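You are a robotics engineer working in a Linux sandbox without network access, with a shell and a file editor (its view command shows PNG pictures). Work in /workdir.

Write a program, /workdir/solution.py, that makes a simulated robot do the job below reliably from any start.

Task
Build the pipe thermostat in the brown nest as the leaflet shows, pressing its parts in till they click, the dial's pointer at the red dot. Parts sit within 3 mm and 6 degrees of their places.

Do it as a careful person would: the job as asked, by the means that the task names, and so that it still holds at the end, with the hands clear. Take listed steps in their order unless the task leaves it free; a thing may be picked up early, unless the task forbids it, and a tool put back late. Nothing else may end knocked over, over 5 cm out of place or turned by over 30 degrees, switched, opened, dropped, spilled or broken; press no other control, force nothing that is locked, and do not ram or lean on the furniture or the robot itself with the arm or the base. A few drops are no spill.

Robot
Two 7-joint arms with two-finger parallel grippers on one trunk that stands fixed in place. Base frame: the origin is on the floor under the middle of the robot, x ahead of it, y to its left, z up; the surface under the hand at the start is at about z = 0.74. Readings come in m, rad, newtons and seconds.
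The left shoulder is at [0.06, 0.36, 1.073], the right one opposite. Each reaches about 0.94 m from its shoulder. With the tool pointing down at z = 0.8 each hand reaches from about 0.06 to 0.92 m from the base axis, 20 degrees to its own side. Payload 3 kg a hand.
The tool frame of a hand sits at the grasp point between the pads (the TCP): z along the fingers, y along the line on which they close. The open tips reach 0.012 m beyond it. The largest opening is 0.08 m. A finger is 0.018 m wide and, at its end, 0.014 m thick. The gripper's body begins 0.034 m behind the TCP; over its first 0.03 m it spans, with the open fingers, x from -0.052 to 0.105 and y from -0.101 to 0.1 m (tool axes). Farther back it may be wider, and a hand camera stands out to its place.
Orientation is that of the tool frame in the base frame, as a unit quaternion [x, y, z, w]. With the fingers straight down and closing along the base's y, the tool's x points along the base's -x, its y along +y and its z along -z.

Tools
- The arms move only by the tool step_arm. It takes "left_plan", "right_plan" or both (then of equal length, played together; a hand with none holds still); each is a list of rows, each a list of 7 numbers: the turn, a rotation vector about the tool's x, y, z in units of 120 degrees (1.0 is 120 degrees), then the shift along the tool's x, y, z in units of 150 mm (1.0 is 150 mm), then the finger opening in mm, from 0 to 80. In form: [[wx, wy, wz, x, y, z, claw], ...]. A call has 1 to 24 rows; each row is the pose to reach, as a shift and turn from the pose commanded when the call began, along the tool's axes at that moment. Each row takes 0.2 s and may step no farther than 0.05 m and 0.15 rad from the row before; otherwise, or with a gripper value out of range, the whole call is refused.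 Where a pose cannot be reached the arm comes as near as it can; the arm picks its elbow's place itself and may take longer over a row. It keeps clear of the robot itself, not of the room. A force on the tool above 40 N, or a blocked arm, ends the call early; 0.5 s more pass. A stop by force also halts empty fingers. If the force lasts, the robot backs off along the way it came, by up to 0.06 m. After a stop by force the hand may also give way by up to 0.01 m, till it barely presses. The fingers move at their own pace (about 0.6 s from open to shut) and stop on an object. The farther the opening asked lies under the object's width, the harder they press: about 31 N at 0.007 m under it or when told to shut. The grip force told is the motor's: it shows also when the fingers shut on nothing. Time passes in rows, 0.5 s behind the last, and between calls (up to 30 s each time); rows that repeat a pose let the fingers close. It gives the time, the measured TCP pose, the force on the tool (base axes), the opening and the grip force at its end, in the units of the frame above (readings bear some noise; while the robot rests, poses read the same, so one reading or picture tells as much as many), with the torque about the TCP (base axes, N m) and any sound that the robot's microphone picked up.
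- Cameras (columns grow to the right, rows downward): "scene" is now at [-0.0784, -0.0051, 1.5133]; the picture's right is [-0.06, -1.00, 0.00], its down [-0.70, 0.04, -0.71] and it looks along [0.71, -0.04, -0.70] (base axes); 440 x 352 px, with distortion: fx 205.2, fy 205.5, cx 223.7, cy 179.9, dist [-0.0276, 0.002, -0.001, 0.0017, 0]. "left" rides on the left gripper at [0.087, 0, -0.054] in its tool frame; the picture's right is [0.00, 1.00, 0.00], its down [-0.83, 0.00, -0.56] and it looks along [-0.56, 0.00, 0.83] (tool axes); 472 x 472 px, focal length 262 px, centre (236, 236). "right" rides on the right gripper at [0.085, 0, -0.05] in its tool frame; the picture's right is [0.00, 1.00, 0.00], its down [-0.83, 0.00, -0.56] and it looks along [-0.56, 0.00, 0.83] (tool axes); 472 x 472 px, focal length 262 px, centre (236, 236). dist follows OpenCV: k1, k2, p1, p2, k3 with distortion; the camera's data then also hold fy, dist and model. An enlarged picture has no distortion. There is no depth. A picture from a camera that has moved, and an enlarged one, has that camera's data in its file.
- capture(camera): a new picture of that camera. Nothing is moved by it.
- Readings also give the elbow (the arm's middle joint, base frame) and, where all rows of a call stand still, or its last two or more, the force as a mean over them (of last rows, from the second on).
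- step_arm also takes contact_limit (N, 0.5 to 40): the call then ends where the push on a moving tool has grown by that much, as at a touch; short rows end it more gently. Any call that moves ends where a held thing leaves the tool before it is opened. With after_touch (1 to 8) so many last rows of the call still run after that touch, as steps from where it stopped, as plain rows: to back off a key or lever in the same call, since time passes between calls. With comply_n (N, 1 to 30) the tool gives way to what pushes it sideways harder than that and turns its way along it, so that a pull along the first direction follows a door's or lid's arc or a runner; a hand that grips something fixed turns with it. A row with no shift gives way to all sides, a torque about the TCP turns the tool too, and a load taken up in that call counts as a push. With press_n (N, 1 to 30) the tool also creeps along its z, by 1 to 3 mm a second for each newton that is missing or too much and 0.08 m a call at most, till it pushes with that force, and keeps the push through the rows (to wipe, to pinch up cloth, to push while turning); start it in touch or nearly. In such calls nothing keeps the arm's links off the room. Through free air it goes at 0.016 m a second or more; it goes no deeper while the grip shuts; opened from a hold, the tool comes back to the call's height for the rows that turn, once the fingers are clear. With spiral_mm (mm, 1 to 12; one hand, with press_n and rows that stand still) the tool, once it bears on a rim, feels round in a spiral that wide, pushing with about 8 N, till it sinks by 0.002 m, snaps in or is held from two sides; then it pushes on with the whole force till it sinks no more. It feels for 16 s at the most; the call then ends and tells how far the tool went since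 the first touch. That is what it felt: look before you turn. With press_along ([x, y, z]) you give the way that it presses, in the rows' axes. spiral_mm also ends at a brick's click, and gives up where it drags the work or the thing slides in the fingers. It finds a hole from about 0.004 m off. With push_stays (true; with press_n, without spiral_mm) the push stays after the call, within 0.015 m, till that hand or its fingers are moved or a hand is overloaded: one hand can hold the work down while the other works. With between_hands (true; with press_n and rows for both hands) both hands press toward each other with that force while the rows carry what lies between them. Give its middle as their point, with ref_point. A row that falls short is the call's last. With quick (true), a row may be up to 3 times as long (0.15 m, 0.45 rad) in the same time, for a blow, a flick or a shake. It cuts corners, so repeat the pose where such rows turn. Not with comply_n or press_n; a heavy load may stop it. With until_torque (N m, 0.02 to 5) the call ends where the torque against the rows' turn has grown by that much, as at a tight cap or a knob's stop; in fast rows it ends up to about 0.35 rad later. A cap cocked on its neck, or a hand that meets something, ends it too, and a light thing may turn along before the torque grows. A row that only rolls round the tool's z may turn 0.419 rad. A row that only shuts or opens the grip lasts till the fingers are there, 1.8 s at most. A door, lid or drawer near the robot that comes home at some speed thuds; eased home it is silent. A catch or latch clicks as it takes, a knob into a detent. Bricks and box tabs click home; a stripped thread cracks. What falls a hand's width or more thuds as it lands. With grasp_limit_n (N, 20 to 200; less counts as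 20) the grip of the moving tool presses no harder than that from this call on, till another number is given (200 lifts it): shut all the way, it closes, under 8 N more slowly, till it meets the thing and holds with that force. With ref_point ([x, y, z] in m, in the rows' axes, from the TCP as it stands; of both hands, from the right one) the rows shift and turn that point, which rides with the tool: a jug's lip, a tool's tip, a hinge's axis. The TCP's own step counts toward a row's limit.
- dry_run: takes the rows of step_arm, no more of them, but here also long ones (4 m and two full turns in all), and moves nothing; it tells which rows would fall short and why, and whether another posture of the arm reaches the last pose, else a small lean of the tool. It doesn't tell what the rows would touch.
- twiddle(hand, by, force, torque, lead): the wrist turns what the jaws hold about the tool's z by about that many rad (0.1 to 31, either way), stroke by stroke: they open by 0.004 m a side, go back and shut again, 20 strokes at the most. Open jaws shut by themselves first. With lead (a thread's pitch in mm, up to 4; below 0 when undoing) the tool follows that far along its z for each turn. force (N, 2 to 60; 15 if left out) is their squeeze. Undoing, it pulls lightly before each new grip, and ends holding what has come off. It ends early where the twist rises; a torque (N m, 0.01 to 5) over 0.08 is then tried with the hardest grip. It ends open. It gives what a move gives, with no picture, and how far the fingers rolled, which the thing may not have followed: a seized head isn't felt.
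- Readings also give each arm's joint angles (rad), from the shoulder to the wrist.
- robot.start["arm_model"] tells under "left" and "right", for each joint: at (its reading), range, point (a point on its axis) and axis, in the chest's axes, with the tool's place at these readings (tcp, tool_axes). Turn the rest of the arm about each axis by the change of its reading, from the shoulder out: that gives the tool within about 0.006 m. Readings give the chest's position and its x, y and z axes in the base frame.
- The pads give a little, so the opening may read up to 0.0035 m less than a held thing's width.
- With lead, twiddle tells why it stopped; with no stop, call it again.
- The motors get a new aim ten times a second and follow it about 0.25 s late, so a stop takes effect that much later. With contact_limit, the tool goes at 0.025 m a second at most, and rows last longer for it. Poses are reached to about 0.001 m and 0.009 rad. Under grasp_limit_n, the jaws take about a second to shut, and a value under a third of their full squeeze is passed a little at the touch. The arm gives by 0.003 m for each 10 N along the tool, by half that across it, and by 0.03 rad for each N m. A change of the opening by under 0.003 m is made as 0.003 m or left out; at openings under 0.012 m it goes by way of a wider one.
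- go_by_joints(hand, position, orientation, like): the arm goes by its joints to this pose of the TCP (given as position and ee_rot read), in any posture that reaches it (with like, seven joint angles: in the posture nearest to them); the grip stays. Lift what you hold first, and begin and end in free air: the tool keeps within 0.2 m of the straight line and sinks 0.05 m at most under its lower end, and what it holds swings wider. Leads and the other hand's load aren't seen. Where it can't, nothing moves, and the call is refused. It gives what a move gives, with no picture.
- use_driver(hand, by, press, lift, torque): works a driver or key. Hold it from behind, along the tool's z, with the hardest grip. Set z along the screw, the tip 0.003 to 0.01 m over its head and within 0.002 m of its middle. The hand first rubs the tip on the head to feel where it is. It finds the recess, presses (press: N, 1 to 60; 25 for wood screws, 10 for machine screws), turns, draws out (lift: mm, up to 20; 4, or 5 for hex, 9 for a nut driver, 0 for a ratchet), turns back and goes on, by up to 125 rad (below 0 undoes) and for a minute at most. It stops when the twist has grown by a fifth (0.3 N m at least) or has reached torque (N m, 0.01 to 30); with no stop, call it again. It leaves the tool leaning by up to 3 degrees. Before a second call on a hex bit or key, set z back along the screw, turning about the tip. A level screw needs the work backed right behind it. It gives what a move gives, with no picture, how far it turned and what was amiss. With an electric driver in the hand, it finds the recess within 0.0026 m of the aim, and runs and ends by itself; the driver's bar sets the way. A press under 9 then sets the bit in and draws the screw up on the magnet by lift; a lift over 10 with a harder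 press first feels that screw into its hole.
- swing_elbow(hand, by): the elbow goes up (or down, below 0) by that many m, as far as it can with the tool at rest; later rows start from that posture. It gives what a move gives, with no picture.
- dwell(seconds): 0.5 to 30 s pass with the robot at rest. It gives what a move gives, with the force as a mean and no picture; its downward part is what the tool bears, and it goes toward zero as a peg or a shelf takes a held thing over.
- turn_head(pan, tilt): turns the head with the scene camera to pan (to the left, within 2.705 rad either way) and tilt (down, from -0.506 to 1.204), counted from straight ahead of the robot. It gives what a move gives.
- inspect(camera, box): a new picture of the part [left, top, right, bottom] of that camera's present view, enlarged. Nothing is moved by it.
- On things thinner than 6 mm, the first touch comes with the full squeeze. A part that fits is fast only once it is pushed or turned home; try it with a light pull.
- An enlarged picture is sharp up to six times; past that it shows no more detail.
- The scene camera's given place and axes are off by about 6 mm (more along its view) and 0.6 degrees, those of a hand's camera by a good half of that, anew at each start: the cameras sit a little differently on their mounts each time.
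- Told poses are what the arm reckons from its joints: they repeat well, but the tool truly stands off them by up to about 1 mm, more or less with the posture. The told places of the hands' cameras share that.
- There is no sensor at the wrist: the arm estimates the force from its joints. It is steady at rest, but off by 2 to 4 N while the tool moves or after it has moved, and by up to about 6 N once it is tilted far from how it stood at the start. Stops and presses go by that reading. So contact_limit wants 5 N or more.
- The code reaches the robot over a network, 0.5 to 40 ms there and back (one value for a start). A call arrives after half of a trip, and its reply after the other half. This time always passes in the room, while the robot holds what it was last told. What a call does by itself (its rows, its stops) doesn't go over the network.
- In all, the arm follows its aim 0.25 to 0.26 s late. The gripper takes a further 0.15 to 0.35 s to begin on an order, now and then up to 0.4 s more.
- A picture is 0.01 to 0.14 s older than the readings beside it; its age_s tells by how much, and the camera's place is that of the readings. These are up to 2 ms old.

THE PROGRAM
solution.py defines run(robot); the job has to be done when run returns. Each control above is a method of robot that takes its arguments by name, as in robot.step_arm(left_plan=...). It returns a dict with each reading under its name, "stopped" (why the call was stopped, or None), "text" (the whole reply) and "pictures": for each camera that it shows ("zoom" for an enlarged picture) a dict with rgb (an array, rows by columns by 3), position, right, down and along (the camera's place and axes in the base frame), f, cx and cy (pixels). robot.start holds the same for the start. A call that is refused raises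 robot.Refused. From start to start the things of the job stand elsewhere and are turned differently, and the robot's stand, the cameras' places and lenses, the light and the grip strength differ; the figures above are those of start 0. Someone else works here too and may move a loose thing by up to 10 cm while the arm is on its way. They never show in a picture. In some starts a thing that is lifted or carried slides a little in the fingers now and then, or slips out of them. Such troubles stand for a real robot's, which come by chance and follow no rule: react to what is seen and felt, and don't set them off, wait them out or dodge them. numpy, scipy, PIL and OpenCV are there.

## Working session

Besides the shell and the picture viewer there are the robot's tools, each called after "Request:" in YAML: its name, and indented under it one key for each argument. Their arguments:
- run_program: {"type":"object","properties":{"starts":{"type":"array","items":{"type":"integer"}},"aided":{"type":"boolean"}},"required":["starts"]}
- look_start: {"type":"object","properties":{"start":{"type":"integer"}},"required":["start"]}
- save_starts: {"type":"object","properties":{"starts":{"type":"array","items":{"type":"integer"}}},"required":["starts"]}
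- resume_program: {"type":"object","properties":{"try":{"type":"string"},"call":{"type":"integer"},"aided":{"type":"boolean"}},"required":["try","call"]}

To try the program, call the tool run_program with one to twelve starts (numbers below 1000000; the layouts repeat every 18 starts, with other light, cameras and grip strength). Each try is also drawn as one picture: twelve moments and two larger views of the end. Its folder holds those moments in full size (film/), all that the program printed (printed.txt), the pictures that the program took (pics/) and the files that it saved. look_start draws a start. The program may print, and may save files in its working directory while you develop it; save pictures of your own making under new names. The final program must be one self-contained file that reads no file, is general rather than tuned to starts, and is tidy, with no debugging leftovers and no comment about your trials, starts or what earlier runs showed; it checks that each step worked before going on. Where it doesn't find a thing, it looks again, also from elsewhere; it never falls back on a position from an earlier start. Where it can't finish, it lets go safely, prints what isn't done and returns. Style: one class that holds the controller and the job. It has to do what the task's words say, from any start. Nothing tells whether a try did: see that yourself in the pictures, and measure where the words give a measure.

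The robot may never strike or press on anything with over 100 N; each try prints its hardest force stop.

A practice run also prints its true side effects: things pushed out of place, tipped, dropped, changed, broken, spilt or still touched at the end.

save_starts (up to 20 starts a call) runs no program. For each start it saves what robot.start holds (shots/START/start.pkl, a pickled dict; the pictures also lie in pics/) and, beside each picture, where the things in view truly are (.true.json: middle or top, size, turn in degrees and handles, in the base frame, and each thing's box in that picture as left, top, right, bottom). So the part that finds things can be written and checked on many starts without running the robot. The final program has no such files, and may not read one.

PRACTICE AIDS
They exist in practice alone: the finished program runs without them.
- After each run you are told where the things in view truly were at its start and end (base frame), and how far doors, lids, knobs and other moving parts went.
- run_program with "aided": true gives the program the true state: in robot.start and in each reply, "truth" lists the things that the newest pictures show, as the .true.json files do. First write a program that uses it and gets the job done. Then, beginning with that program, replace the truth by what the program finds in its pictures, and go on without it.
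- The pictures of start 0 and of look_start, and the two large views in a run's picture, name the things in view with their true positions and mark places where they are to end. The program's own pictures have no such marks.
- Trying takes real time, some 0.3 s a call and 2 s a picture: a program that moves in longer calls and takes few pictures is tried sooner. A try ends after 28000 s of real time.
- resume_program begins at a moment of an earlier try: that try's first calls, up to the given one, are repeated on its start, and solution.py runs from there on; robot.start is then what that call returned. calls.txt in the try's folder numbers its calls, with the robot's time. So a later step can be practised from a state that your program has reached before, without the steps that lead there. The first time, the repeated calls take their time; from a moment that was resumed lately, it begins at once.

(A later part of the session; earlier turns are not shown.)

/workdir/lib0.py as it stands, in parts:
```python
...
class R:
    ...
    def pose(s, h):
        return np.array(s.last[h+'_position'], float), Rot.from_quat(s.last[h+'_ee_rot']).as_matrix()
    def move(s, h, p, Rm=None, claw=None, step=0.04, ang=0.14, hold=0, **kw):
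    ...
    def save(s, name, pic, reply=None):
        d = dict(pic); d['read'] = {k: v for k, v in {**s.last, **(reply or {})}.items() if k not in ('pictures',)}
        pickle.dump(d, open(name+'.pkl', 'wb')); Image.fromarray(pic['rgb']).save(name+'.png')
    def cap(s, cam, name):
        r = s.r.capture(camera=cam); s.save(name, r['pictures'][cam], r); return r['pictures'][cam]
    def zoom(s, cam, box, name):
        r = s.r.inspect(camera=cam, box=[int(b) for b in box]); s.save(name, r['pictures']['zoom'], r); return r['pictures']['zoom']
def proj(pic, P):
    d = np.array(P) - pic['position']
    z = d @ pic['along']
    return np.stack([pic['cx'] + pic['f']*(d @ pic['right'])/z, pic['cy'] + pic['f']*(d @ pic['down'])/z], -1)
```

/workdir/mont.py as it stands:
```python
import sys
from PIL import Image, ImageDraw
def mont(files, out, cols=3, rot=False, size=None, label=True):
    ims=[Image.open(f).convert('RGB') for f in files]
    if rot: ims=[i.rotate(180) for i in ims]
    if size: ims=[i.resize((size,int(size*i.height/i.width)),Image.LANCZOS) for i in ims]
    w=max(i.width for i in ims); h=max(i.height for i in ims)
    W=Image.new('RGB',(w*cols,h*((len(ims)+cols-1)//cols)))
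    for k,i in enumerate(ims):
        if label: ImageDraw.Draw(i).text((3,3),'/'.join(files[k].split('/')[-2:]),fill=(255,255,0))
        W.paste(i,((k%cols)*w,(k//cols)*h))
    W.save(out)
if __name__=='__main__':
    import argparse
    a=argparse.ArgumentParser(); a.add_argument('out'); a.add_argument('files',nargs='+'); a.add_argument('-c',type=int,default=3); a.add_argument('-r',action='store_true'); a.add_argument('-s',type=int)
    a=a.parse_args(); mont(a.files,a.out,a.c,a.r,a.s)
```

View /workdir/view/a.png

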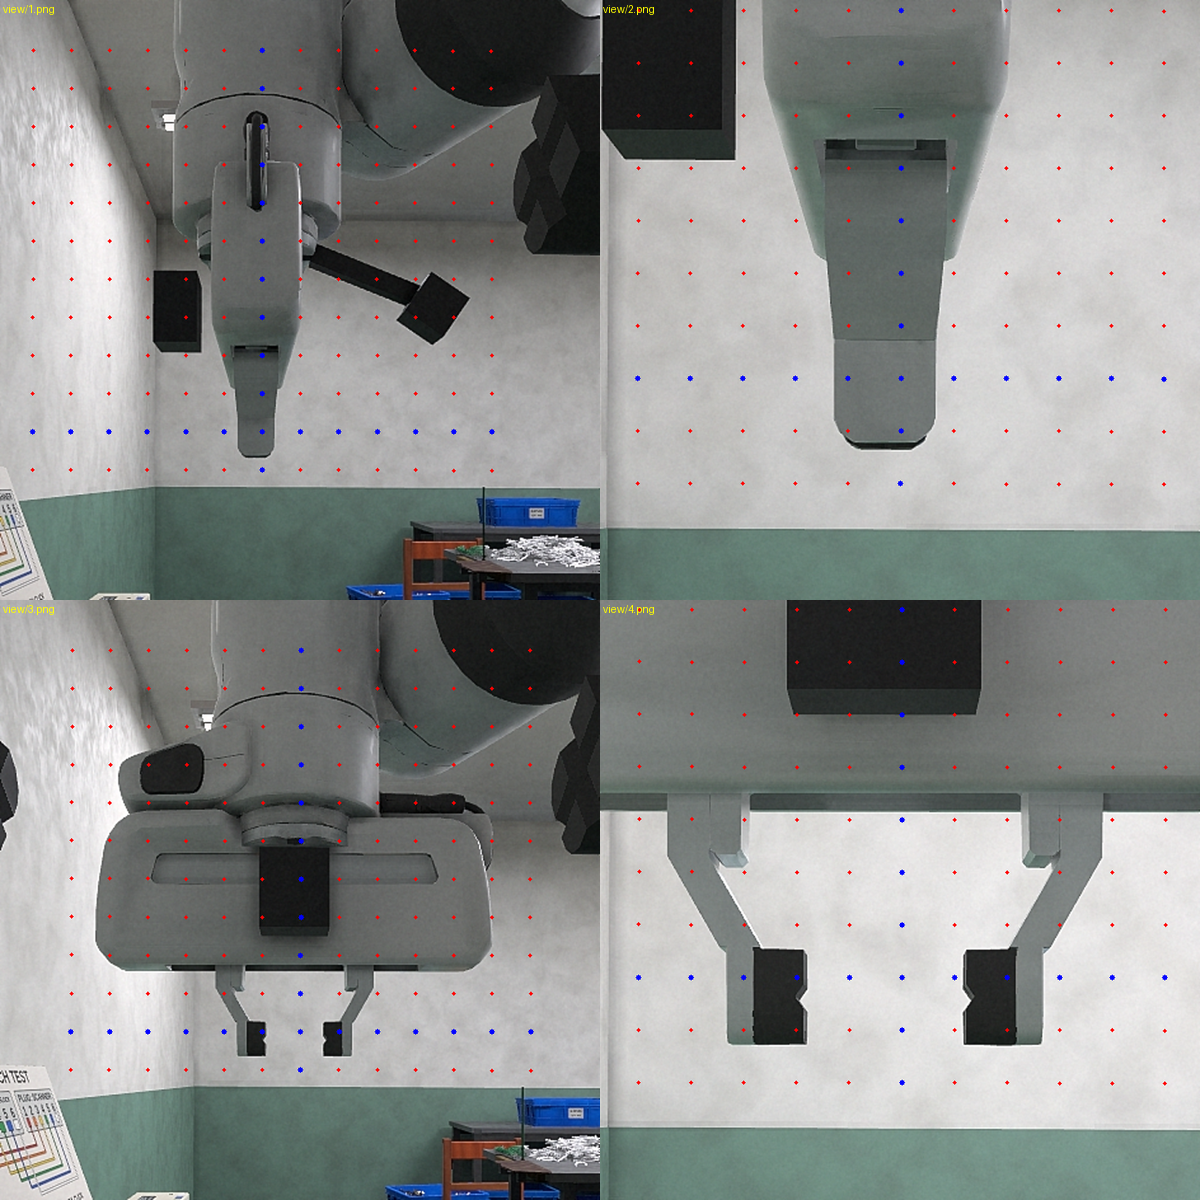

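```bash
cd /workdir; cat > ortho.py <<'EOF'
import pickle, numpy as np, cv2, json
from PIL import Image
def projd(pic,P):
    d=P-pic['position']; z=d@pic['along']; x=d@pic['right']/z; y=d@pic['down']/z
    if 'dist' in pic:
        k1,k2,p1,p2,k3=pic['dist']; r=x*x+y*y; f=1+k1*r+k2*r*r+k3*r**3
        x,y=x*f+2*p1*x*y+p2*(r+2*x*x), y*f+p1*(r+2*y*y)+2*p2*x*y
    return pic['cx']+pic['f']*x, pic['cy']+pic.get('fy',pic['f'])*y
def ortho(pic,z=0.745,res=0.003):
    X,Y=np.meshgrid(np.arange(1.1,0.4,-res),np.arange(0.7,-0.7,-res),indexing='ij')
    u,v=projd(pic,np.stack([X,Y,0*X+z],-1))
    return cv2.remap(pic['rgb'],u.astype('f4'),v.astype('f4'),cv2.INTER_CUBIC),X,Y
if __name__=='__main__':
    ims=[]
    for s in range(18):
        d=pickle.load(open(f'shots/{s}/start.pkl','rb'))
        o,X,Y=ortho(d['pictures']['scene'])
        f=o.astype(float); m=((f[...,0]>1.25*f[...,1])&(f[...,0]>40)).astype('u1')
        n,l,st,c=cv2.connectedComponentsWithStats(m)
        ks=[k for k in range(1,n) if X[int(c[k][1]),0]<0.9]
        k=max(ks,key=lambda k:st[k,4]); P=np.c_[X[l==k],Y[l==k]]
        (cx,cy),(w,h),a=cv2.minAreaRect((P*1000).astype('f4'))
        if w<h: a+=90; w,h=h,w
        print(s,'nest %.0f %.0f  %.0fx%.0f ang %.0f'%(cx,cy,w,h,a%180-90),'dL %.3f dR %.3f'%(np.hypot(cx-60,cy-360)/1e3,np.hypot(cx-60,cy+360)/1e3), d['left_position'],d['right_position'], d['chest position'])
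        ims.append(o)
    W=np.vstack([np.hstack(ims[i*3:i*3+3]) for i in range(6)]); Image.fromarray(W).save('view/a.png')
EOF
python3 ortho.py
```

```text
0 nest 746 -20  162x96 ang 0 dL 0.784 dR 0.766 [0.6145, 0.1841, 1.0074] [0.647, -0.2578, 0.9971] [0.0001, 0.0, 1.0729]
1 nest 764 98  165x96 ang 0 dL 0.751 dR 0.840 [0.457, 0.2356, 1.037] [0.567, -0.128, 1.0803] [-0.0001, -0.0001, 1.0729]
2 nest 796 86  171x105 ang 0 dL 0.785 dR 0.860 [0.5491, 0.265, 0.9953] [0.5293, -0.1752, 1.052] [0.0001, -0.0001, 1.0728]
3 nest 773 -18  171x102 ang 0 dL 0.807 dR 0.791 [0.5163, 0.2735, 0.986] [0.6681, -0.2052, 1.0295] [-0.0, -0.0001, 1.073]
4 nest 762 -16  171x105 ang 0 dL 0.797 dR 0.782 [0.5584, 0.1943, 1.083] [0.6065, -0.3346, 0.9927] [0.0001, -0.0, 1.0731]
5 nest 764 91  174x150 ang 0 dL 0.754 dR 0.836 [0.593, 0.3035, 1.0134] [0.5921, -0.1932, 1.0778] [-0.0001, 0.0, 1.0732]
6 nest 776 104  171x108 ang 0 dL 0.760 dR 0.853 [0.5111, 0.3484, 0.9837] [0.6067, -0.206, 1.0135] [-0.0001, -0.0, 1.0731]
7 nest 774 -19  169x142 ang -6 dL 0.808 dR 0.791 [0.4679, 0.2117, 1.0126] [0.6521, -0.2402, 1.0882] [0.0, -0.0, 1.0729]
8 nest 759 -19  171x105 ang 0 dL 0.795 dR 0.778 [0.5274, 0.2199, 1.0834] [0.5833, -0.2626, 1.0694] [-0.0, -0.0001, 1.073]
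9 nest 779 175  168x102 ang 0 dL 0.742 dR 0.896 [0.5218, 0.2692, 1.0186] [0.6132, -0.1836, 1.0524] [-0.0, 0.0002, 1.0731]
10 nest 782 28  168x108 ang 0 dL 0.795 dR 0.820 [0.4605, 0.2401, 1.0054] [0.49, -0.1917, 1.013] [0.0, 0.0, 1.0731]
11 nest 764 -8  168x102 ang 0 dL 0.794 dR 0.787 [0.6224, 0.276, 1.0529] [0.5359, -0.2474, 1.0137] [0.0, 0.0001, 1.073]
12 nest 767 -2  168x102 ang 0 dL 0.794 dR 0.792 [0.5977, 0.1446, 1.0183] [0.51, -0.3215, 1.0206] [0.0001, 0.0, 1.0729]
13 nest 773 -5  168x102 ang 0 dL 0.801 dR 0.796 [0.4906, 0.2438, 1.0159] [0.3898, -0.6188, 1.0135] [0.0001, -0.0001, 1.073]
14 nest 743 42  165x102 ang 0 dL 0.754 dR 0.792 [0.5274, 0.1826, 0.9961] [0.5058, -0.2919, 1.0774] [-0.0001, -0.0001, 1.0729]
15 nest 770 88  174x108 ang 0 dL 0.760 dR 0.840 [0.6033, 0.3294, 1.0198] [0.5445, -0.1261, 1.0441] [-0.0001, -0.0, 1.0731]
16 nest 810 43  168x105 ang 0 dL 0.815 dR 0.852 [0.4551, 0.2443, 1.0521] [0.5825, -0.156, 1.0163] [0.0001, -0.0001, 1.0729]
17 nest 766 -5  168x111 ang 0 dL 0.794 dR 0.790 [0.6412, 0.2669, 0.9844] [0.6476, -0.2303, 1.0142] [0.0, 0.0, 1.0729]
```

```bash
cd /workdir; cat >> lib0.py <<'EOF'
def RY(d): return Rot.from_euler('y', np.radians(d)).as_matrix()
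def RZ(d): return Rot.from_euler('z', np.radians(d)).as_matrix()
def RX(d): return Rot.from_euler('x', np.radians(d)).as_matrix()
def tool(yaw, tilt=0):
    """yaw in deg (0: camera towards robot); tilt>0: camera side up"""
    return RZ(yaw) @ RY(tilt) @ np.diag([-1., 1, -1])
CAM = np.array([0.086, 0, -0.052]); ALONG = np.array([-0.5635, 0, 0.826])
def lookpose(P, Rm, D):
    return np.array(P) - Rm @ (CAM + D*ALONG)
def truth(s, name):
    return [t for t in s.last['truth'] if name in t['name']][0]
def shot(s, h, P, rad, name, pic=None):
    p, Rm = s.pose(h)
    dn = np.array([-0.826,0,-0.5635])
    pic = dict(position=p+Rm@CAM, along=Rm@ALONG, down=Rm@dn, right=Rm[:,1], f=262., cx=236, cy=236)
    c = proj(pic, P); r = max(39, 262*rad/((np.array(P)-pic['position'])@pic['along']))
    c = np.clip(c, r, 472-r)
    return s.zoom(h, [c[0]-r, c[1]-r, c[0]+r, c[1]+r], name)
def turn(s, h, p, y0, y1, tilt=0):
    n = int(np.ceil(abs(y1-y0)/120)) or 1
    for k in range(1, n+1): s.move(h, p, tool(y0+(y1-y0)*k/n, tilt))
EOF
cat lib0.py > solution.py; cat >> solution.py <<'EOF'
def run(robot):
    s = R(robot)
    T = {t['name']: t for t in robot.start['truth']}
    def views(h, name, P, rad, yaws, D=0.17):
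        y0 = 0
        p = lookpose(P, tool(0), D)
        s.move(h, p+[0,0,0.05], tool(0))
        for y in yaws:
            turn(s, h, lookpose(P, tool(y), D), y0, y); y0 = y
            shot(s, h, P, rad, f'{name}_{y}')
        s.move(h, lookpose(P, tool(y0, 34.3), D), tool(y0, 34.3))
        shot(s, h, P, rad, f'{name}_top')
        s.move(h, p+[0,0,0.05], tool(y0))
        turn(s, h, p+[0,0,0.05], y0, 0)
    s.move('right', [0.5,-0.45,1.0])
    views('left', 'base', T['black base shell']['centre'], 0.07, [90, 0, -90, -180], 0.19)
    views('left', 'switch', T['brown bimetal switch']['centre'], 0.035, [90, 0, -90, -180])
    views('left', 'term', T['white terminal block']['centre'], 0.025, [60, -10, -100, -190])
    s.move('left', [0.5,0.45,1.0])
    views('right', 'pilot', T['orange pilot light']['centre'], 0.025, [-70, 20, 110, 200])
    views('right', 'grom', T['black cable grommet']['centre'], 0.02, [-70, -25, 20, 65, 155, 200])
    views('right', 'dial', T['black dial']['centre'], 0.025, [-70, 20, 110, 200])
    views('right', 'cover', T['cream cover']['centre'], 0.07, [-70, 0, 90, 160], 0.19)
    P = [0.745,-0.02,0.75]
    s.move('right', lookpose(P, tool(0), 0.22), tool(0)); shot(s,'right',P,0.105,'nest_0')
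    turn(s, 'right', lookpose(P, tool(0), 0.22), 0, 90); shot(s,'right',P,0.105,'nest_90')
    turn(s, 'right', lookpose(P, tool(0), 0.22), 90, 180); shot(s,'right',P,0.105,'nest_180')
    s.move('right', lookpose(P, tool(180,34.3), 0.22), tool(180,34.3)); shot(s,'right',P,0.105,'nest_top')
    shot(s,'right',np.array(P)+[0,0.05,0],0.055,'nest_topl'); shot(s,'right',np.array(P)-[0,0.05,0],0.055,'nest_topr')
EOF
```

```text
(no output)
```

Request:
run_program:
  starts: [0]
  aided: true

```text
start 0: the program ran to its end; ended at 177 s after 114 calls; force stops 1, the hardest at 40 N; side effects: none; picture: runs/006_start0/film.png
truly, at the start (base frame, m): black base shell middle [0.733, 0.208, 0.748], turned -167.0 degrees; brown bimetal switch middle [0.844, 0.358, 0.754], turned -146.0 degrees; white terminal block middle [0.64, -0.034, 0.749], turned -127.0 degrees; orange pilot light middle [0.58, -0.018, 0.746], turned -158.0 degrees; black cable grommet middle [0.663, -0.148, 0.749], turned 65.0 degrees; cream cover middle [0.8, -0.394, 0.754], turned -23.0 degrees; black dial middle [0.737, -0.225, 0.747], turned 12.0 degrees; yellow test lead middle [0.669, -0.57, 0.742]; yellow sample thermostat middle [0.782, -0.548, 0.745], turned -90.0 degrees; leaflet middle [0.976, -0.033, 0.873], turned -108.0 degrees; yellow test plug middle [0.779, -0.592, 0.745], turned -90.0 degrees
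truly, at the end (base frame, m): black base shell middle [0.733, 0.208, 0.748], turned -167.0 degrees; brown bimetal switch middle [0.844, 0.358, 0.754], turned -146.0 degrees; white terminal block middle [0.64, -0.034, 0.749], turned -127.0 degrees; orange pilot light middle [0.58, -0.018, 0.746], turned -158.0 degrees; black cable grommet middle [0.663, -0.148, 0.749], turned 65.0 degrees; cream cover middle [0.8, -0.394, 0.754], turned -23.0 degrees; black dial middle [0.737, -0.225, 0.747], turned 12.0 degrees; leaflet middle [0.976, -0.033, 0.873], turned -108.0 degrees
STOP stopped in row 4 (left hand): the arm was blocked; the commanded pose is now the measured one
STOP stopped in row 13 (left hand): the force on the tool passed its limit at 40 N (the readings are from after the stop); the commanded pose is now the measured one
```

```bash
cd /workdir; D=runs/006_start0; python3 -c "
import pickle,glob,numpy as np
from lib0 import *
for n in ['base','switch','term']:
  for f in sorted(glob.glob('$D/'+n+'*.pkl'), key=lambda f: pickle.load(open(f,'rb'))['read']['time']):
    d=pickle.load(open(f,'rb')); r=d['read']; print(f.split('/')[-1], r['time'], r['left_position'], r['left_ee_rot'], r['left_ft_force'], r['left_joint angles'], r['stopped'], d['position'], d['f'])
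"; python3 mont.py view/a.png $D/base_*.png $D/nest_top.png -c 3; python3 mont.py view/b.png $D/switch_*.png  $D/term_top.png -c 3
```

```text
base_90.pkl 6.2 [0.7328, 0.1876, 0.8532] [0.708, -0.706, 0.0, 0.0] [-1.8, 0.1, -0.7] [0.424, 0.719, -0.206, 1.606, 0.182, 0.836, 1.721] None [0.7332 0.1008 0.9065] 641.0
base_0.pkl 9.3 [0.7119, 0.2087, 0.853] [0.0, 1.0, 0.002, 0.002] [-0.3, -2.4, 0.2] [0.161, 0.639, 0.077, 1.735, -0.072, 0.768, 0.272] None [0.6252 0.2083 0.9056] 637.7
base_-90.pkl 12.4 [0.7332, 0.2298, 0.8528] [0.707, 0.707, 0.001, -0.002] [-3.7, -1.5, -0.6] [-0.11, 0.721, 0.353, 1.641, -0.318, 0.84, -1.194] None [0.7337 0.3158 0.9067] 641.0
base_-180.pkl 15.5 [0.7545, 0.2089, 0.8527] [1.0, 0.0, -0.001, 0.0] [-1.8, 1.1, -2.2] [-0.26, 0.874, 0.611, 1.492, -0.565, 0.96, -2.628] None [0.8417 0.2085 0.9059] 641.0
base_top.pkl 17.4 [0.6909, 0.2077, 0.8464] [0.956, -0.001, 0.294, 0.002] [-0.5, 0.4, 0.9] [0.065, 0.576, 0.065, 1.972, -1.576, 0.093, -1.487] None [0.7327 0.2078 0.939 ] 641.0
switch_90.pkl 29.6 [0.8441, 0.3485, 0.8428] [0.708, -0.707, 0.0, 0.001] [-0.9, 0.0, 0.3] [0.126, 1.084, -0.202, 0.969, 0.202, 1.107, 1.51] None [0.8444 0.2619 0.8962] 1145.5
switch_0.pkl 32.7 [0.8345, 0.3585, 0.8428] [0.001, 1.0, -0.002, -0.001] [-1.0, -1.0, -0.5] [-0.024, 1.021, 0.044, 1.068, -0.038, 1.056, 0.014] None [0.7482 0.3586 0.8962] 1145.5
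switch_-90.pkl 35.8 [0.8436, 0.3684, 0.842] [0.707, 0.707, -0.001, 0.001] [-0.4, -0.7, -0.9] [-0.166, 1.091, 0.281, 0.972, -0.274, 1.11, -1.48] None [0.8439 0.4548 0.8949] 1145.5
switch_-180.pkl 38.9 [0.8538, 0.3591, 0.842] [1.0, -0.001, 0.002, -0.001] [-1.5, -1.4, -1.2] [-0.222, 1.19, 0.476, 0.843, -0.478, 1.19, -2.988] None [0.9406 0.3582 0.8955] 1135.0
switch_top.pkl 40.2 [0.8363, 0.356, 0.8379] [0.995, 0.0, 0.099, -0.003] [-0.7, -1.9, 0.4] [-0.363, 0.991, 0.51, 1.321, -0.599, 0.771, -2.838] None [0.9106 0.3555 0.9073] 1114.5
term_60.pkl 52.3 [0.6357, -0.0432, 0.8374] [-0.501, 0.866, 0.0, 0.001] [-2.2, 0.0, 0.8] [0.646, 0.759, -0.042, 1.562, 0.038, 0.82, 1.639] None [ 0.5928 -0.1188  0.8905] 1586.1
term_-10.pkl 54.8 [0.6309, -0.0337, 0.8377] [0.087, 0.996, 0.0, 0.003] [-1.0, -0.9, -0.5] [0.45, 0.74, 0.18, 1.613, -0.171, 0.801, 0.529] None [ 0.5456 -0.0186  0.8904] 1586.1
term_-100.pkl 57.9 [0.6424, -0.025, 0.8382] [0.767, 0.641, 0.002, 0.003] [-0.4, -0.2, 0.9] [0.209, 0.806, 0.454, 1.576, -0.435, 0.855, -0.92] None [0.6575 0.0603 0.8912] 1586.1
term_-190.pkl 61.0 [0.6504, -0.0364, 0.8379] [0.996, -0.088, 0.003, -0.001] [-2.2, 0.2, -2.3] [0.044, 0.948, 0.716, 1.482, -0.703, 0.976, -2.361] None [ 0.7357 -0.0516  0.8915] 1586.1
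term_top.pkl 62.8 [0.6002, -0.0271, 0.8279] [0.952, -0.083, 0.295, 0.026] [1.1, -0.2, 0.9] [0.29, 0.653, 0.307, 1.916, -1.583, 0.354, -1.361] None [ 0.6411 -0.0345  0.9209] 1586.1
```

View /workdir/view/a.png

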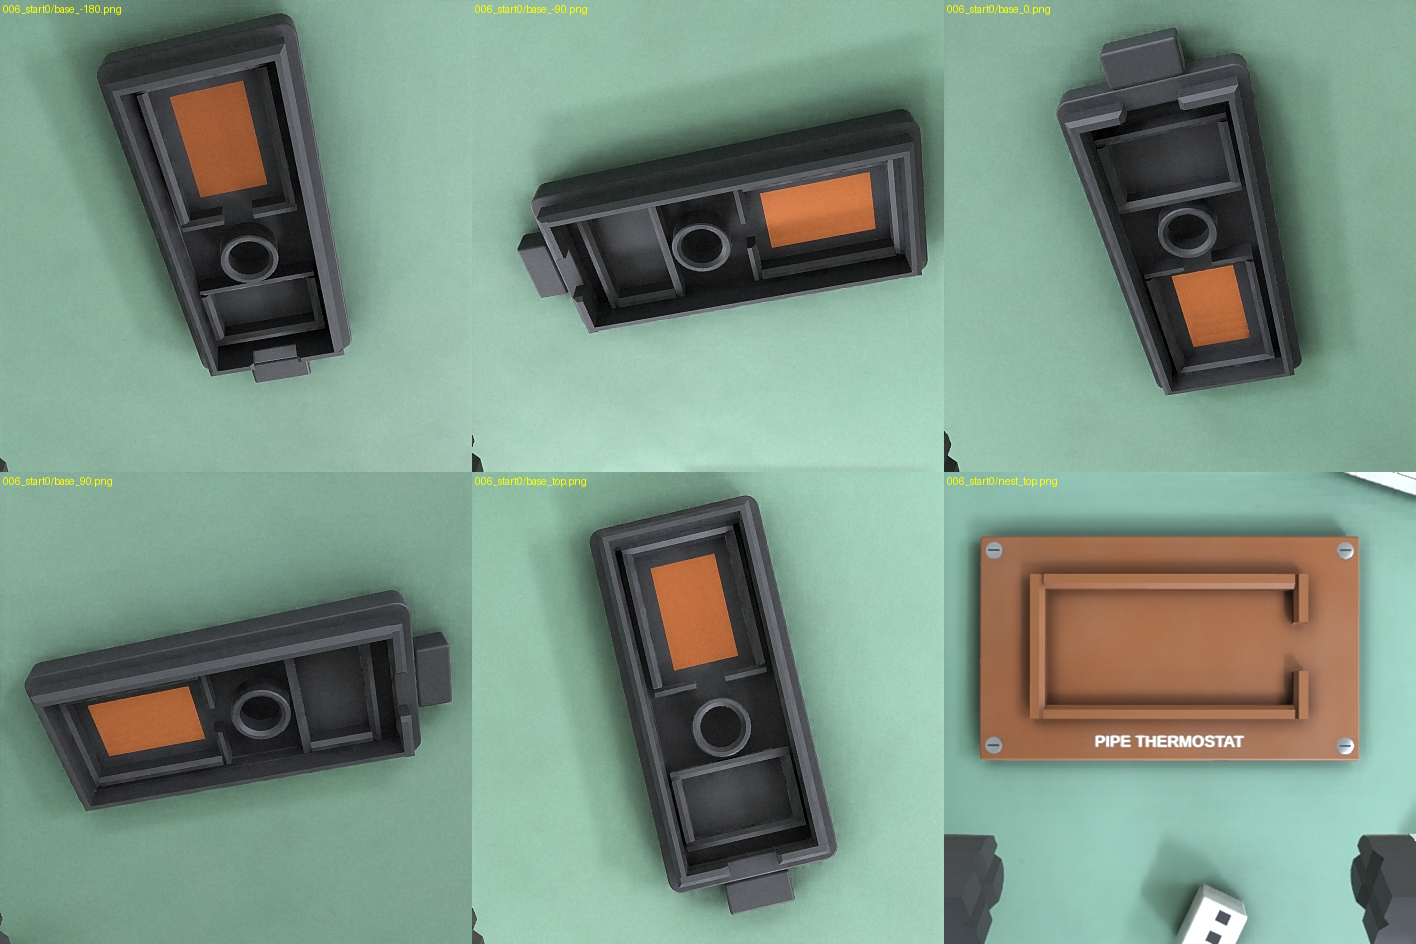

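View /workdir/view/b.png

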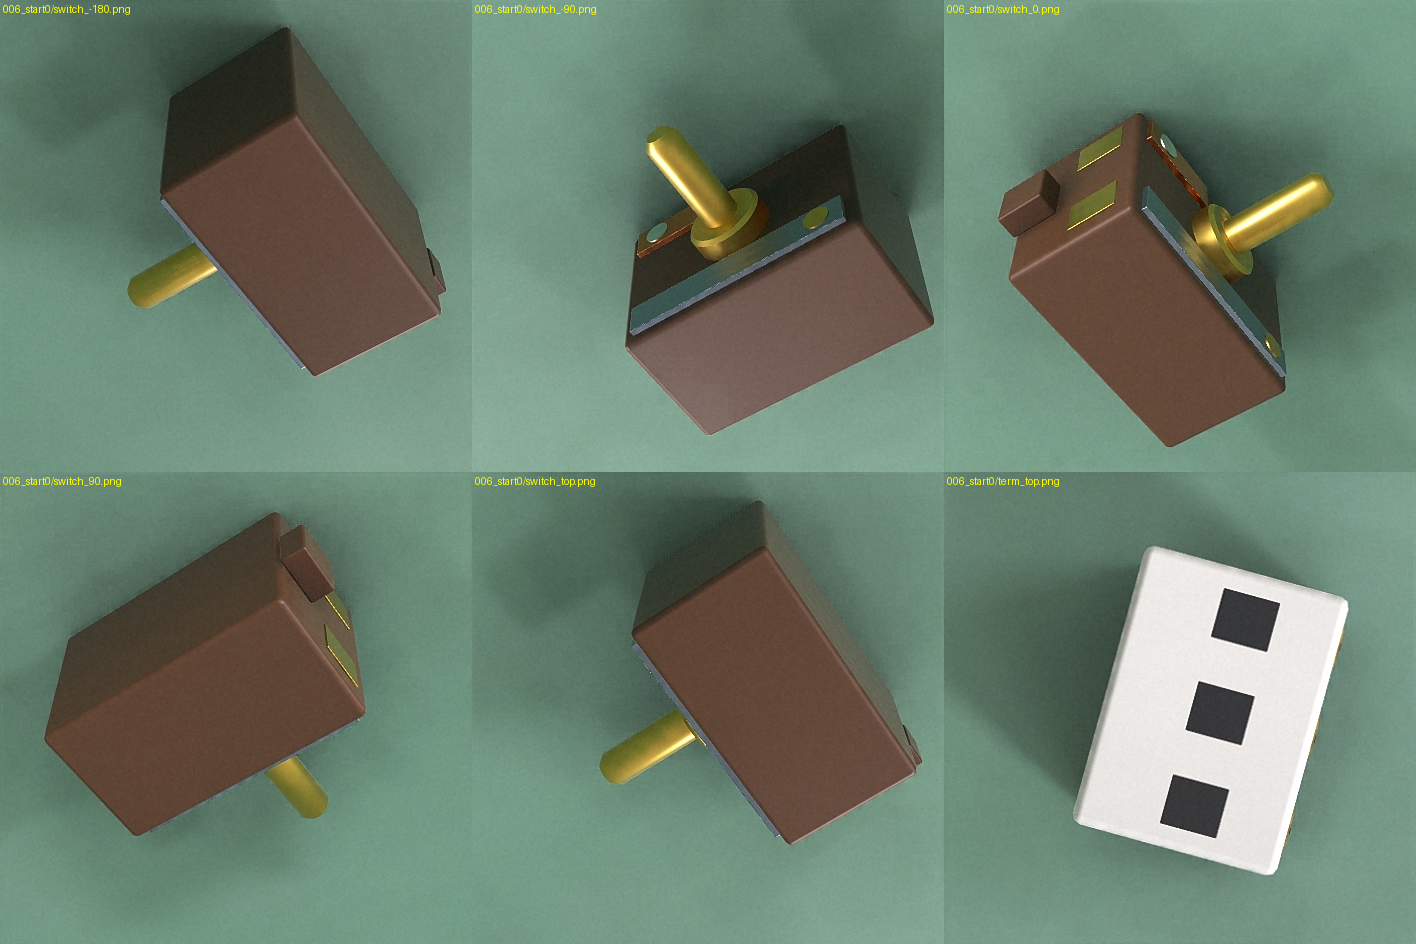

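```bash
cd /workdir; D=runs/006_start0; python3 -c "
import pickle,glob,numpy as np
from lib0 import *
for n in ['pilot_-70','pilot_top','grom_-70','grom_top','dial_top','cover_top','nest_0','nest_180','nest_top']:
    d=pickle.load(open('$D/'+n+'.pkl','rb')); r=d['read']; print(n, r['time'], r['left_position'], r['left_joint angles'], r['left_elbow'], r['right_position'], r['right_joint angles'])
"; python3 mont.py view/a.png $D/grom_*.png $D/pilot_{20,110}.png -c 3; python3 mont.py view/b.png $D/dial_{20,top}.png  $D/term_-100.png $D/cover_{0,top}.png $D/nest_0.png -c 3
```

```text
pilot_-70 79.3 [0.4999, 0.4491, 0.9991] [-0.019, -0.202, -0.183, 2.496, -0.038, 0.841, -0.171] [0.0759, 0.375, 1.3989] [0.5762, -0.0079, 0.8335] [0.599, 0.564, 0.0, 1.927, 0.003, 0.651, 1.82]
pilot_top 90.3 [0.5, 0.4492, 0.999] [-0.019, -0.202, -0.183, 2.496, -0.038, 0.841, -0.169] [0.0759, 0.375, 1.3989] [0.5405, -0.0316, 0.824] [0.019, 0.555, 0.492, 2.147, -2.016, 0.286, -1.173]
grom_-70 101.9 [0.5, 0.4489, 0.999] [-0.019, -0.202, -0.182, 2.496, -0.038, 0.841, -0.169] [0.0759, 0.375, 1.3989] [0.6594, -0.138, 0.8371] [0.363, 0.593, -0.009, 1.862, 0.007, 0.691, 1.576]
grom_top 114.3 [0.5, 0.4491, 0.9989] [-0.019, -0.202, -0.182, 2.498, -0.04, 0.841, -0.168] [0.075, 0.3751, 1.399] [0.6235, -0.1612, 0.8276] [-0.323, 0.634, 0.532, 2.059, -2.087, 0.143, -1.41]
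dial_top 137.3 [0.5001, 0.4491, 0.9989] [-0.019, -0.202, -0.182, 2.496, -0.038, 0.841, -0.171] [0.0759, 0.375, 1.399] [0.6977, -0.2383, 0.8251] [-0.374, 0.738, 0.417, 1.904, -1.738, 0.012, -1.89]
cover_top 159.1 [0.5, 0.4488, 0.9988] [-0.019, -0.202, -0.182, 2.496, -0.038, 0.841, -0.171] [0.0759, 0.375, 1.399] [0.7611, -0.3793, 0.8524] [-0.248, 0.663, 0.166, 1.833, -1.337, 0.218, -1.676]
nest_0 168.4 [0.5, 0.4488, 0.9989] [-0.019, -0.202, -0.182, 2.496, -0.038, 0.841, -0.171] [0.0759, 0.375, 1.399] [0.7078, -0.0195, 0.8803] [0.332, 0.794, 0.204, 1.393, -0.182, 0.97, 0.579]
nest_180 174.6 [0.5, 0.449, 0.9988] [-0.019, -0.202, -0.182, 2.496, -0.038, 0.841, -0.169] [0.0759, 0.375, 1.399] [0.7067, -0.0186, 0.8788] [-0.021, 0.941, 0.723, 1.363, -0.651, 1.084, -2.34]
nest_top 176.3 [0.5, 0.4489, 0.9988] [-0.019, -0.202, -0.182, 2.496, -0.038, 0.841, -0.171] [0.0759, 0.375, 1.399] [0.7029, -0.0194, 0.8783] [0.134, 0.696, 0.389, 1.744, -1.3, 0.463, -1.644]
```

View /workdir/view/a.png

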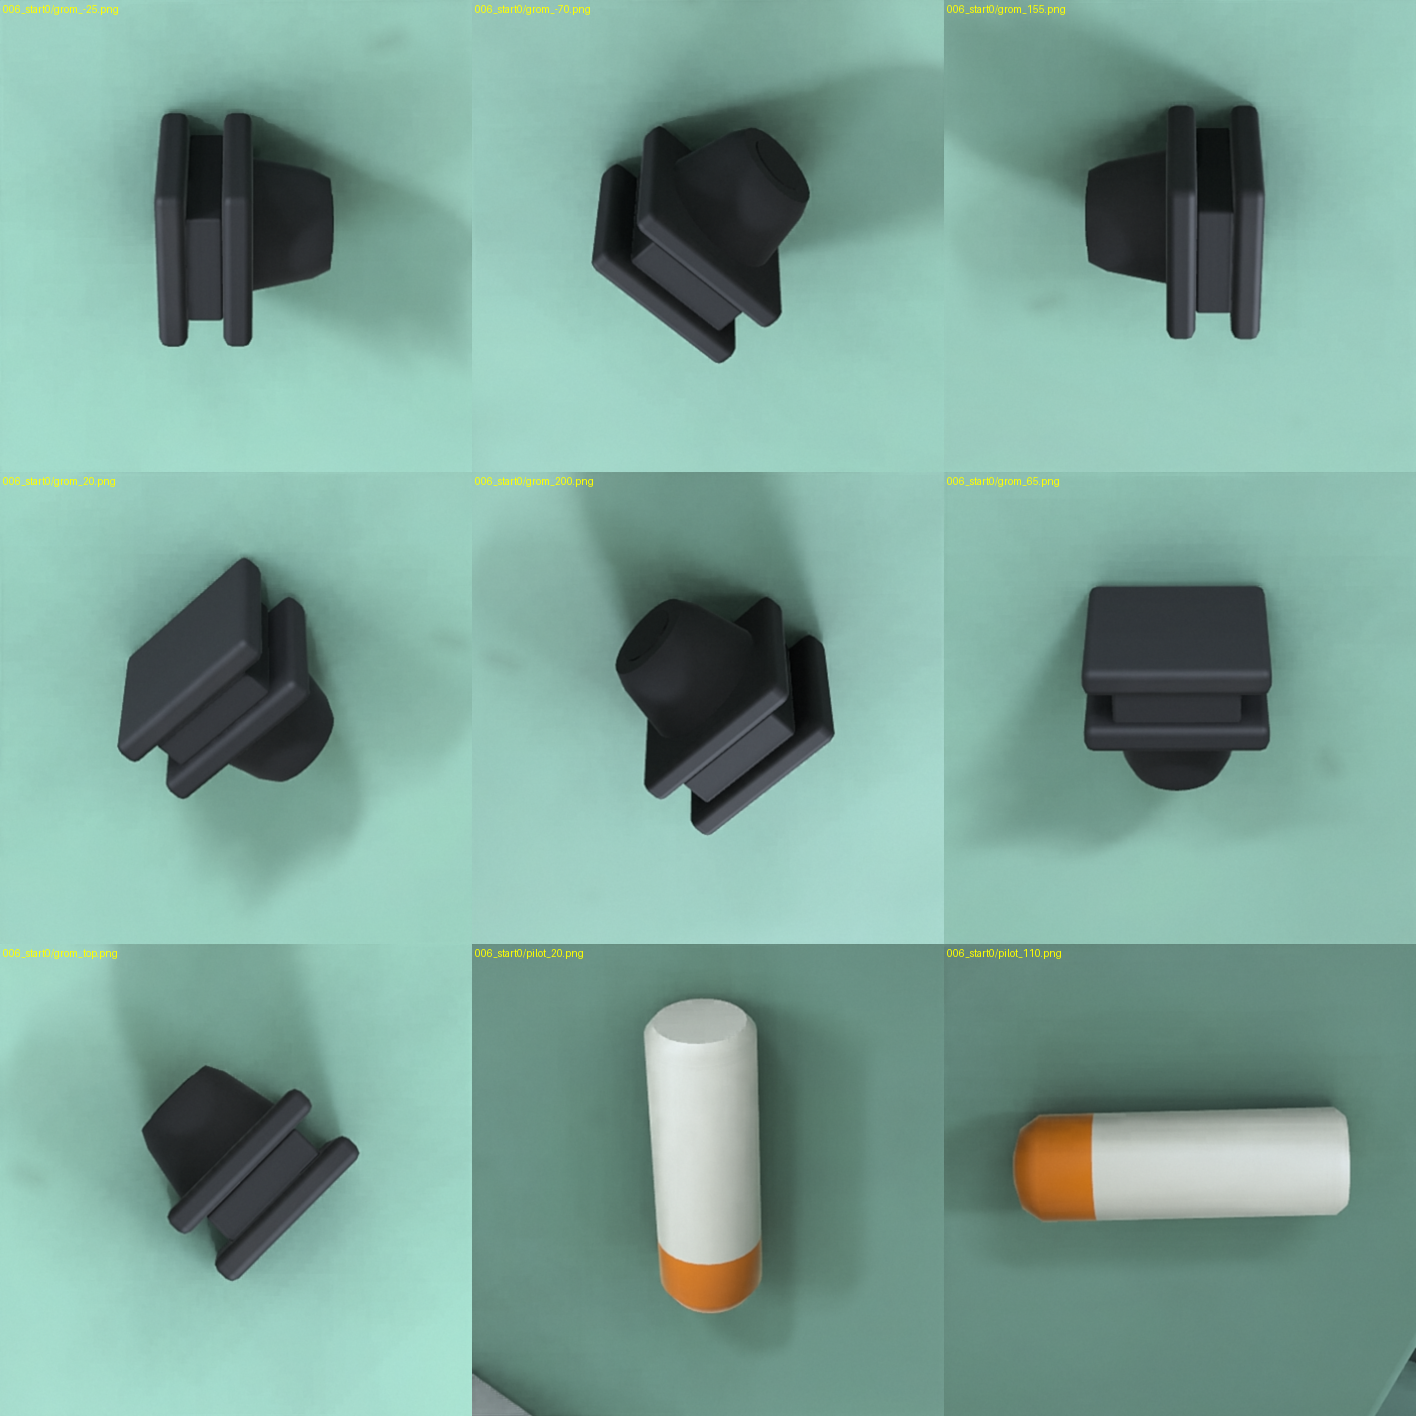

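View /workdir/view/b.png

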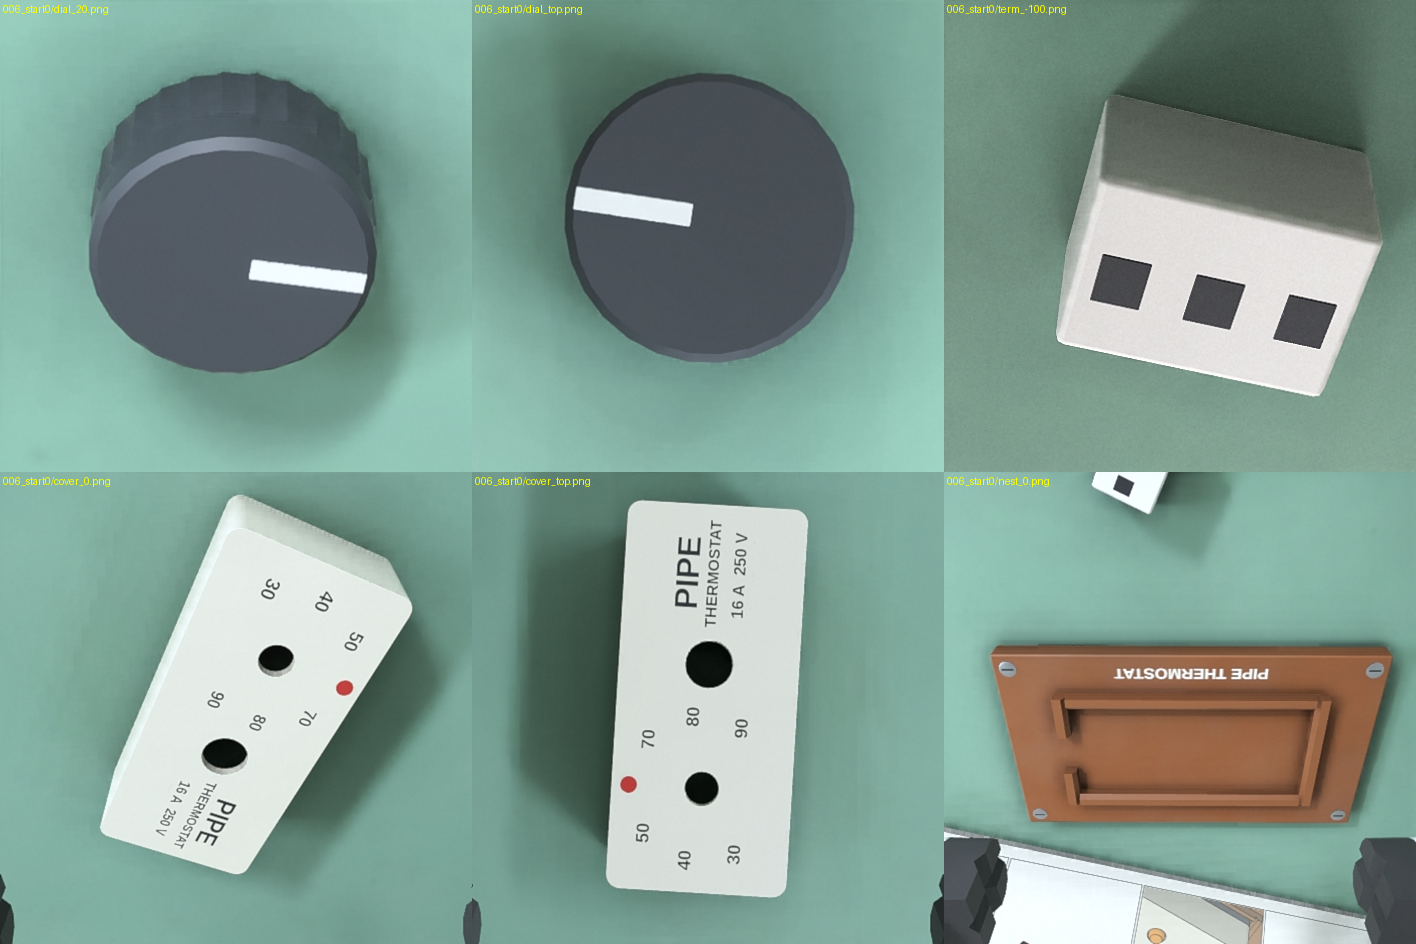

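```bash
cd /workdir; cat lib0.py > solution.py; cat >> solution.py <<'EOF'
def rows_to(s,h,poses):
    p0,R0=s.cmd[h]
    return [[float(x) for x in list(Rot.from_matrix(R0.T@Rm).as_rotvec()/np.radians(120))+list(R0.T@(np.array(p)-p0)/0.15)+[40]] for p,Rm in poses]
def run(robot):
    s = R(robot)
    h='left'
    t=time.time(); r=robot.dry_run(left_plan=rows_to(s,h,[([0.64,0.42,0.85],tool(0)),([0.64,0.42,0.85],tool(-90)),([0.64,0.42,0.77],tool(-90,55))])); print(time.time()-t, r)
    t=time.time(); r=robot.dry_run(left_plan=rows_to(s,h,[([0.64,0.42,0.85],tool(0)),([0.9,0.3,0.77],tool(0)),([0.64,0.42,0.85],tool(100)),([0.64,0.42,0.85],tool(170))])); print(time.time()-t, r)
    P=np.array([0.62,0.42,0.82])
    s.move(h,P,tool(0),claw=30)
    s.move(h,P,tool(-90))
    for tilt in [0,-25,-32,-40,-50,0,45,55,65]:
        s.move(h,P,tool(-90,tilt),ang=0.08)
        z0={0:0.765,-25:0.765,-32:0.77,-40:0.78,-50:0.80,45:0.77,55:0.775,65:0.79}[tilt]
        s.move(h,[P[0],P[1],z0],step=0.02)
        r=s.move(h,[P[0],P[1],0.745],step=0.002,contact_limit=5)
        print(tilt, r['left_position'], r['left_ft_force'], r['left_torque'], r['left_joint angles'])
        if tilt==0: print(r['text'])
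        s.move(h,P,step=0.02)
    s.move(h,P+[0,0,0.05],tool(-90),ang=0.08)
    for c in (80,50,30,12,0):
        s.move(h,P+[0,0,0.05],claw=c,hold=5)
        print(s.last['left_gripper_width'])
        s.cap(h,f'fing_{c}')
        if c==80: s.zoom(h,[300,290,420,410],'fing_80r');s.zoom(h,[50,290,170,410],'fing_80l')
        if c==30: s.zoom(h,[146,260,326,440],'fing_30z')
EOF
```

```text
(no output)
```

Request:
run_program:
  starts: [0]

```text
start 0: the program ran to its end; ended at 99 s after 57 calls; force stops 0; side effects: none; picture: runs/007_start0/film.png
truly, at the start (base frame, m): black base shell middle [0.733, 0.208, 0.748], turned -167.0 degrees; brown bimetal switch middle [0.844, 0.358, 0.754], turned -146.0 degrees; white terminal block middle [0.64, -0.034, 0.749], turned -127.0 degrees; orange pilot light middle [0.58, -0.018, 0.746], turned -158.0 degrees; black cable grommet middle [0.663, -0.148, 0.749], turned 65.0 degrees; cream cover middle [0.8, -0.394, 0.754], turned -23.0 degrees; black dial middle [0.737, -0.225, 0.747], turned 12.0 degrees; yellow test lead middle [0.669, -0.57, 0.742]; yellow sample thermostat middle [0.782, -0.548, 0.745], turned -90.0 degrees; leaflet middle [0.976, -0.033, 0.873], turned -108.0 degrees; yellow test plug middle [0.779, -0.592, 0.745], turned -90.0 degrees
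truly, at the end (base frame, m): black base shell middle [0.733, 0.208, 0.748], turned -167.0 degrees; brown bimetal switch middle [0.844, 0.358, 0.754], turned -146.0 degrees; white terminal block middle [0.64, -0.034, 0.749], turned -127.0 degrees; orange pilot light middle [0.58, -0.018, 0.746], turned -158.0 degrees; black cable grommet middle [0.663, -0.148, 0.749], turned 65.0 degrees; cream cover middle [0.8, -0.394, 0.754], turned -23.0 degrees; black dial middle [0.737, -0.225, 0.747], turned 12.0 degrees; yellow test lead middle [0.669, -0.57, 0.742]; yellow sample thermostat middle [0.782, -0.548, 0.745], turned -90.0 degrees; leaflet middle [0.976, -0.033, 0.873], turned -108.0 degrees; yellow test plug middle [0.779, -0.592, 0.745], turned -90.0 degrees
ommanded pose is now the measured one
STOP stopped in row 10 (left hand): the arm was blocked (forearm on something outside); the commanded pose is now the measured one
-50 [0.621, 0.4176, 0.7564] [0.4, -1.1, 0.3] [0.03, -0.04, 0.0] [-0.284, 0.642, 0.129, 2.053, 0.527, 0.576, -2.236]
STOP stopped in row 10 (left hand): the force on the tool changed by as much as was asked; the commanded pose now lies on the row's line, as far along as the tool got
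0 [0.6204, 0.4206, 0.7523] [-0.9, -0.1, -1.4] [-0.17, -0.09, -0.05] [-0.016, 0.625, -0.08, 2.122, 0.12, 0.398, -1.761]
time: 61.2
left_position: [0.6204, 0.4206, 0.7523]
left_ee_rot: [0.706, 0.708, 0.0, 0.0]
left_ft_force: [-0.9, -0.1, -1.4]
left_torque: [-0.17, -0.09, -0.05]
left_gripper_width: 0.0296
left_finger_force: 0.0
left_joint angles: [-0.016, 0.625, -0.08, 2.122, 0.12, 0.398, -1.761]
left_elbow: [0.3109, 0.37, 1.281]
right_position: [0.6469, -0.2576, 0.9968]
right_ee_rot: [0.001, 1.0, 0.0, 0.001]
right_ft_force: [-1.5, 0.0, -0.6]
right_torque: [-0.01, -0.1, -0.1]
right_gripper_width: 0.08
right_finger_force: 0.1
right_joint angles: [0.089, 0.218, 0.087, 1.984, -0.024, 0.937, 0.19]
right_elbow: [0.2069, -0.3399, 1.3643]
left joints allow a turn about the tool's z of: [2.618, -4.538]
chest position: [0.0001, 0.0, 1.0729]
chest axes: [[1.0, 0.0, 0.0], [0.0, 1.0, 0.0], [0.0, 0.0, 1.0]]
head pan, tilt: [-0.059, 0.78]
hardest press of base, trunk or arm so far: 41 N
stops so far: 11
stopped in row 10 (left hand): the force on the tool changed by as much as was asked; the commanded pose now lies on the row's line, as far along as the tool got
STOP stopped in row 10 (left hand): the force on the tool changed by as much as was asked; the commanded pose now lies on the row's line, as far along as the tool got
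45 [0.6194, 0.4193, 0.755] [-1.3, 1.0, 1.6] [-0.41, -0.03, -0.02] [0.646, 0.819, -0.597, 2.033, -0.616, 0.634, -0.85]
STOP stopped in row 12 (left hand): the force on the tool changed by as much as was asked; the commanded pose now lies on the row's line, as far along as the tool got
55 [0.6202, 0.4198, 0.7569] [-2.9, 0.7, 1.1] [-0.27, -0.1, -0.27] [0.723, 0.895, -0.632, 1.979, -0.675, 0.761, -0.754]
STOP stopped in row 13 (left hand): the force on the tool changed by as much as was asked; the commanded pose now lies on the row's line, as far along as the tool got
65 [0.6204, 0.4202, 0.7683] [-1.7, 0.3, 1.0] [-0.24, -0.08, -0.16] [0.78, 0.953, -0.649, 1.929, -0.731, 0.913, -0.695]
0.08
0.0501
0.03
0.012
0.0
```

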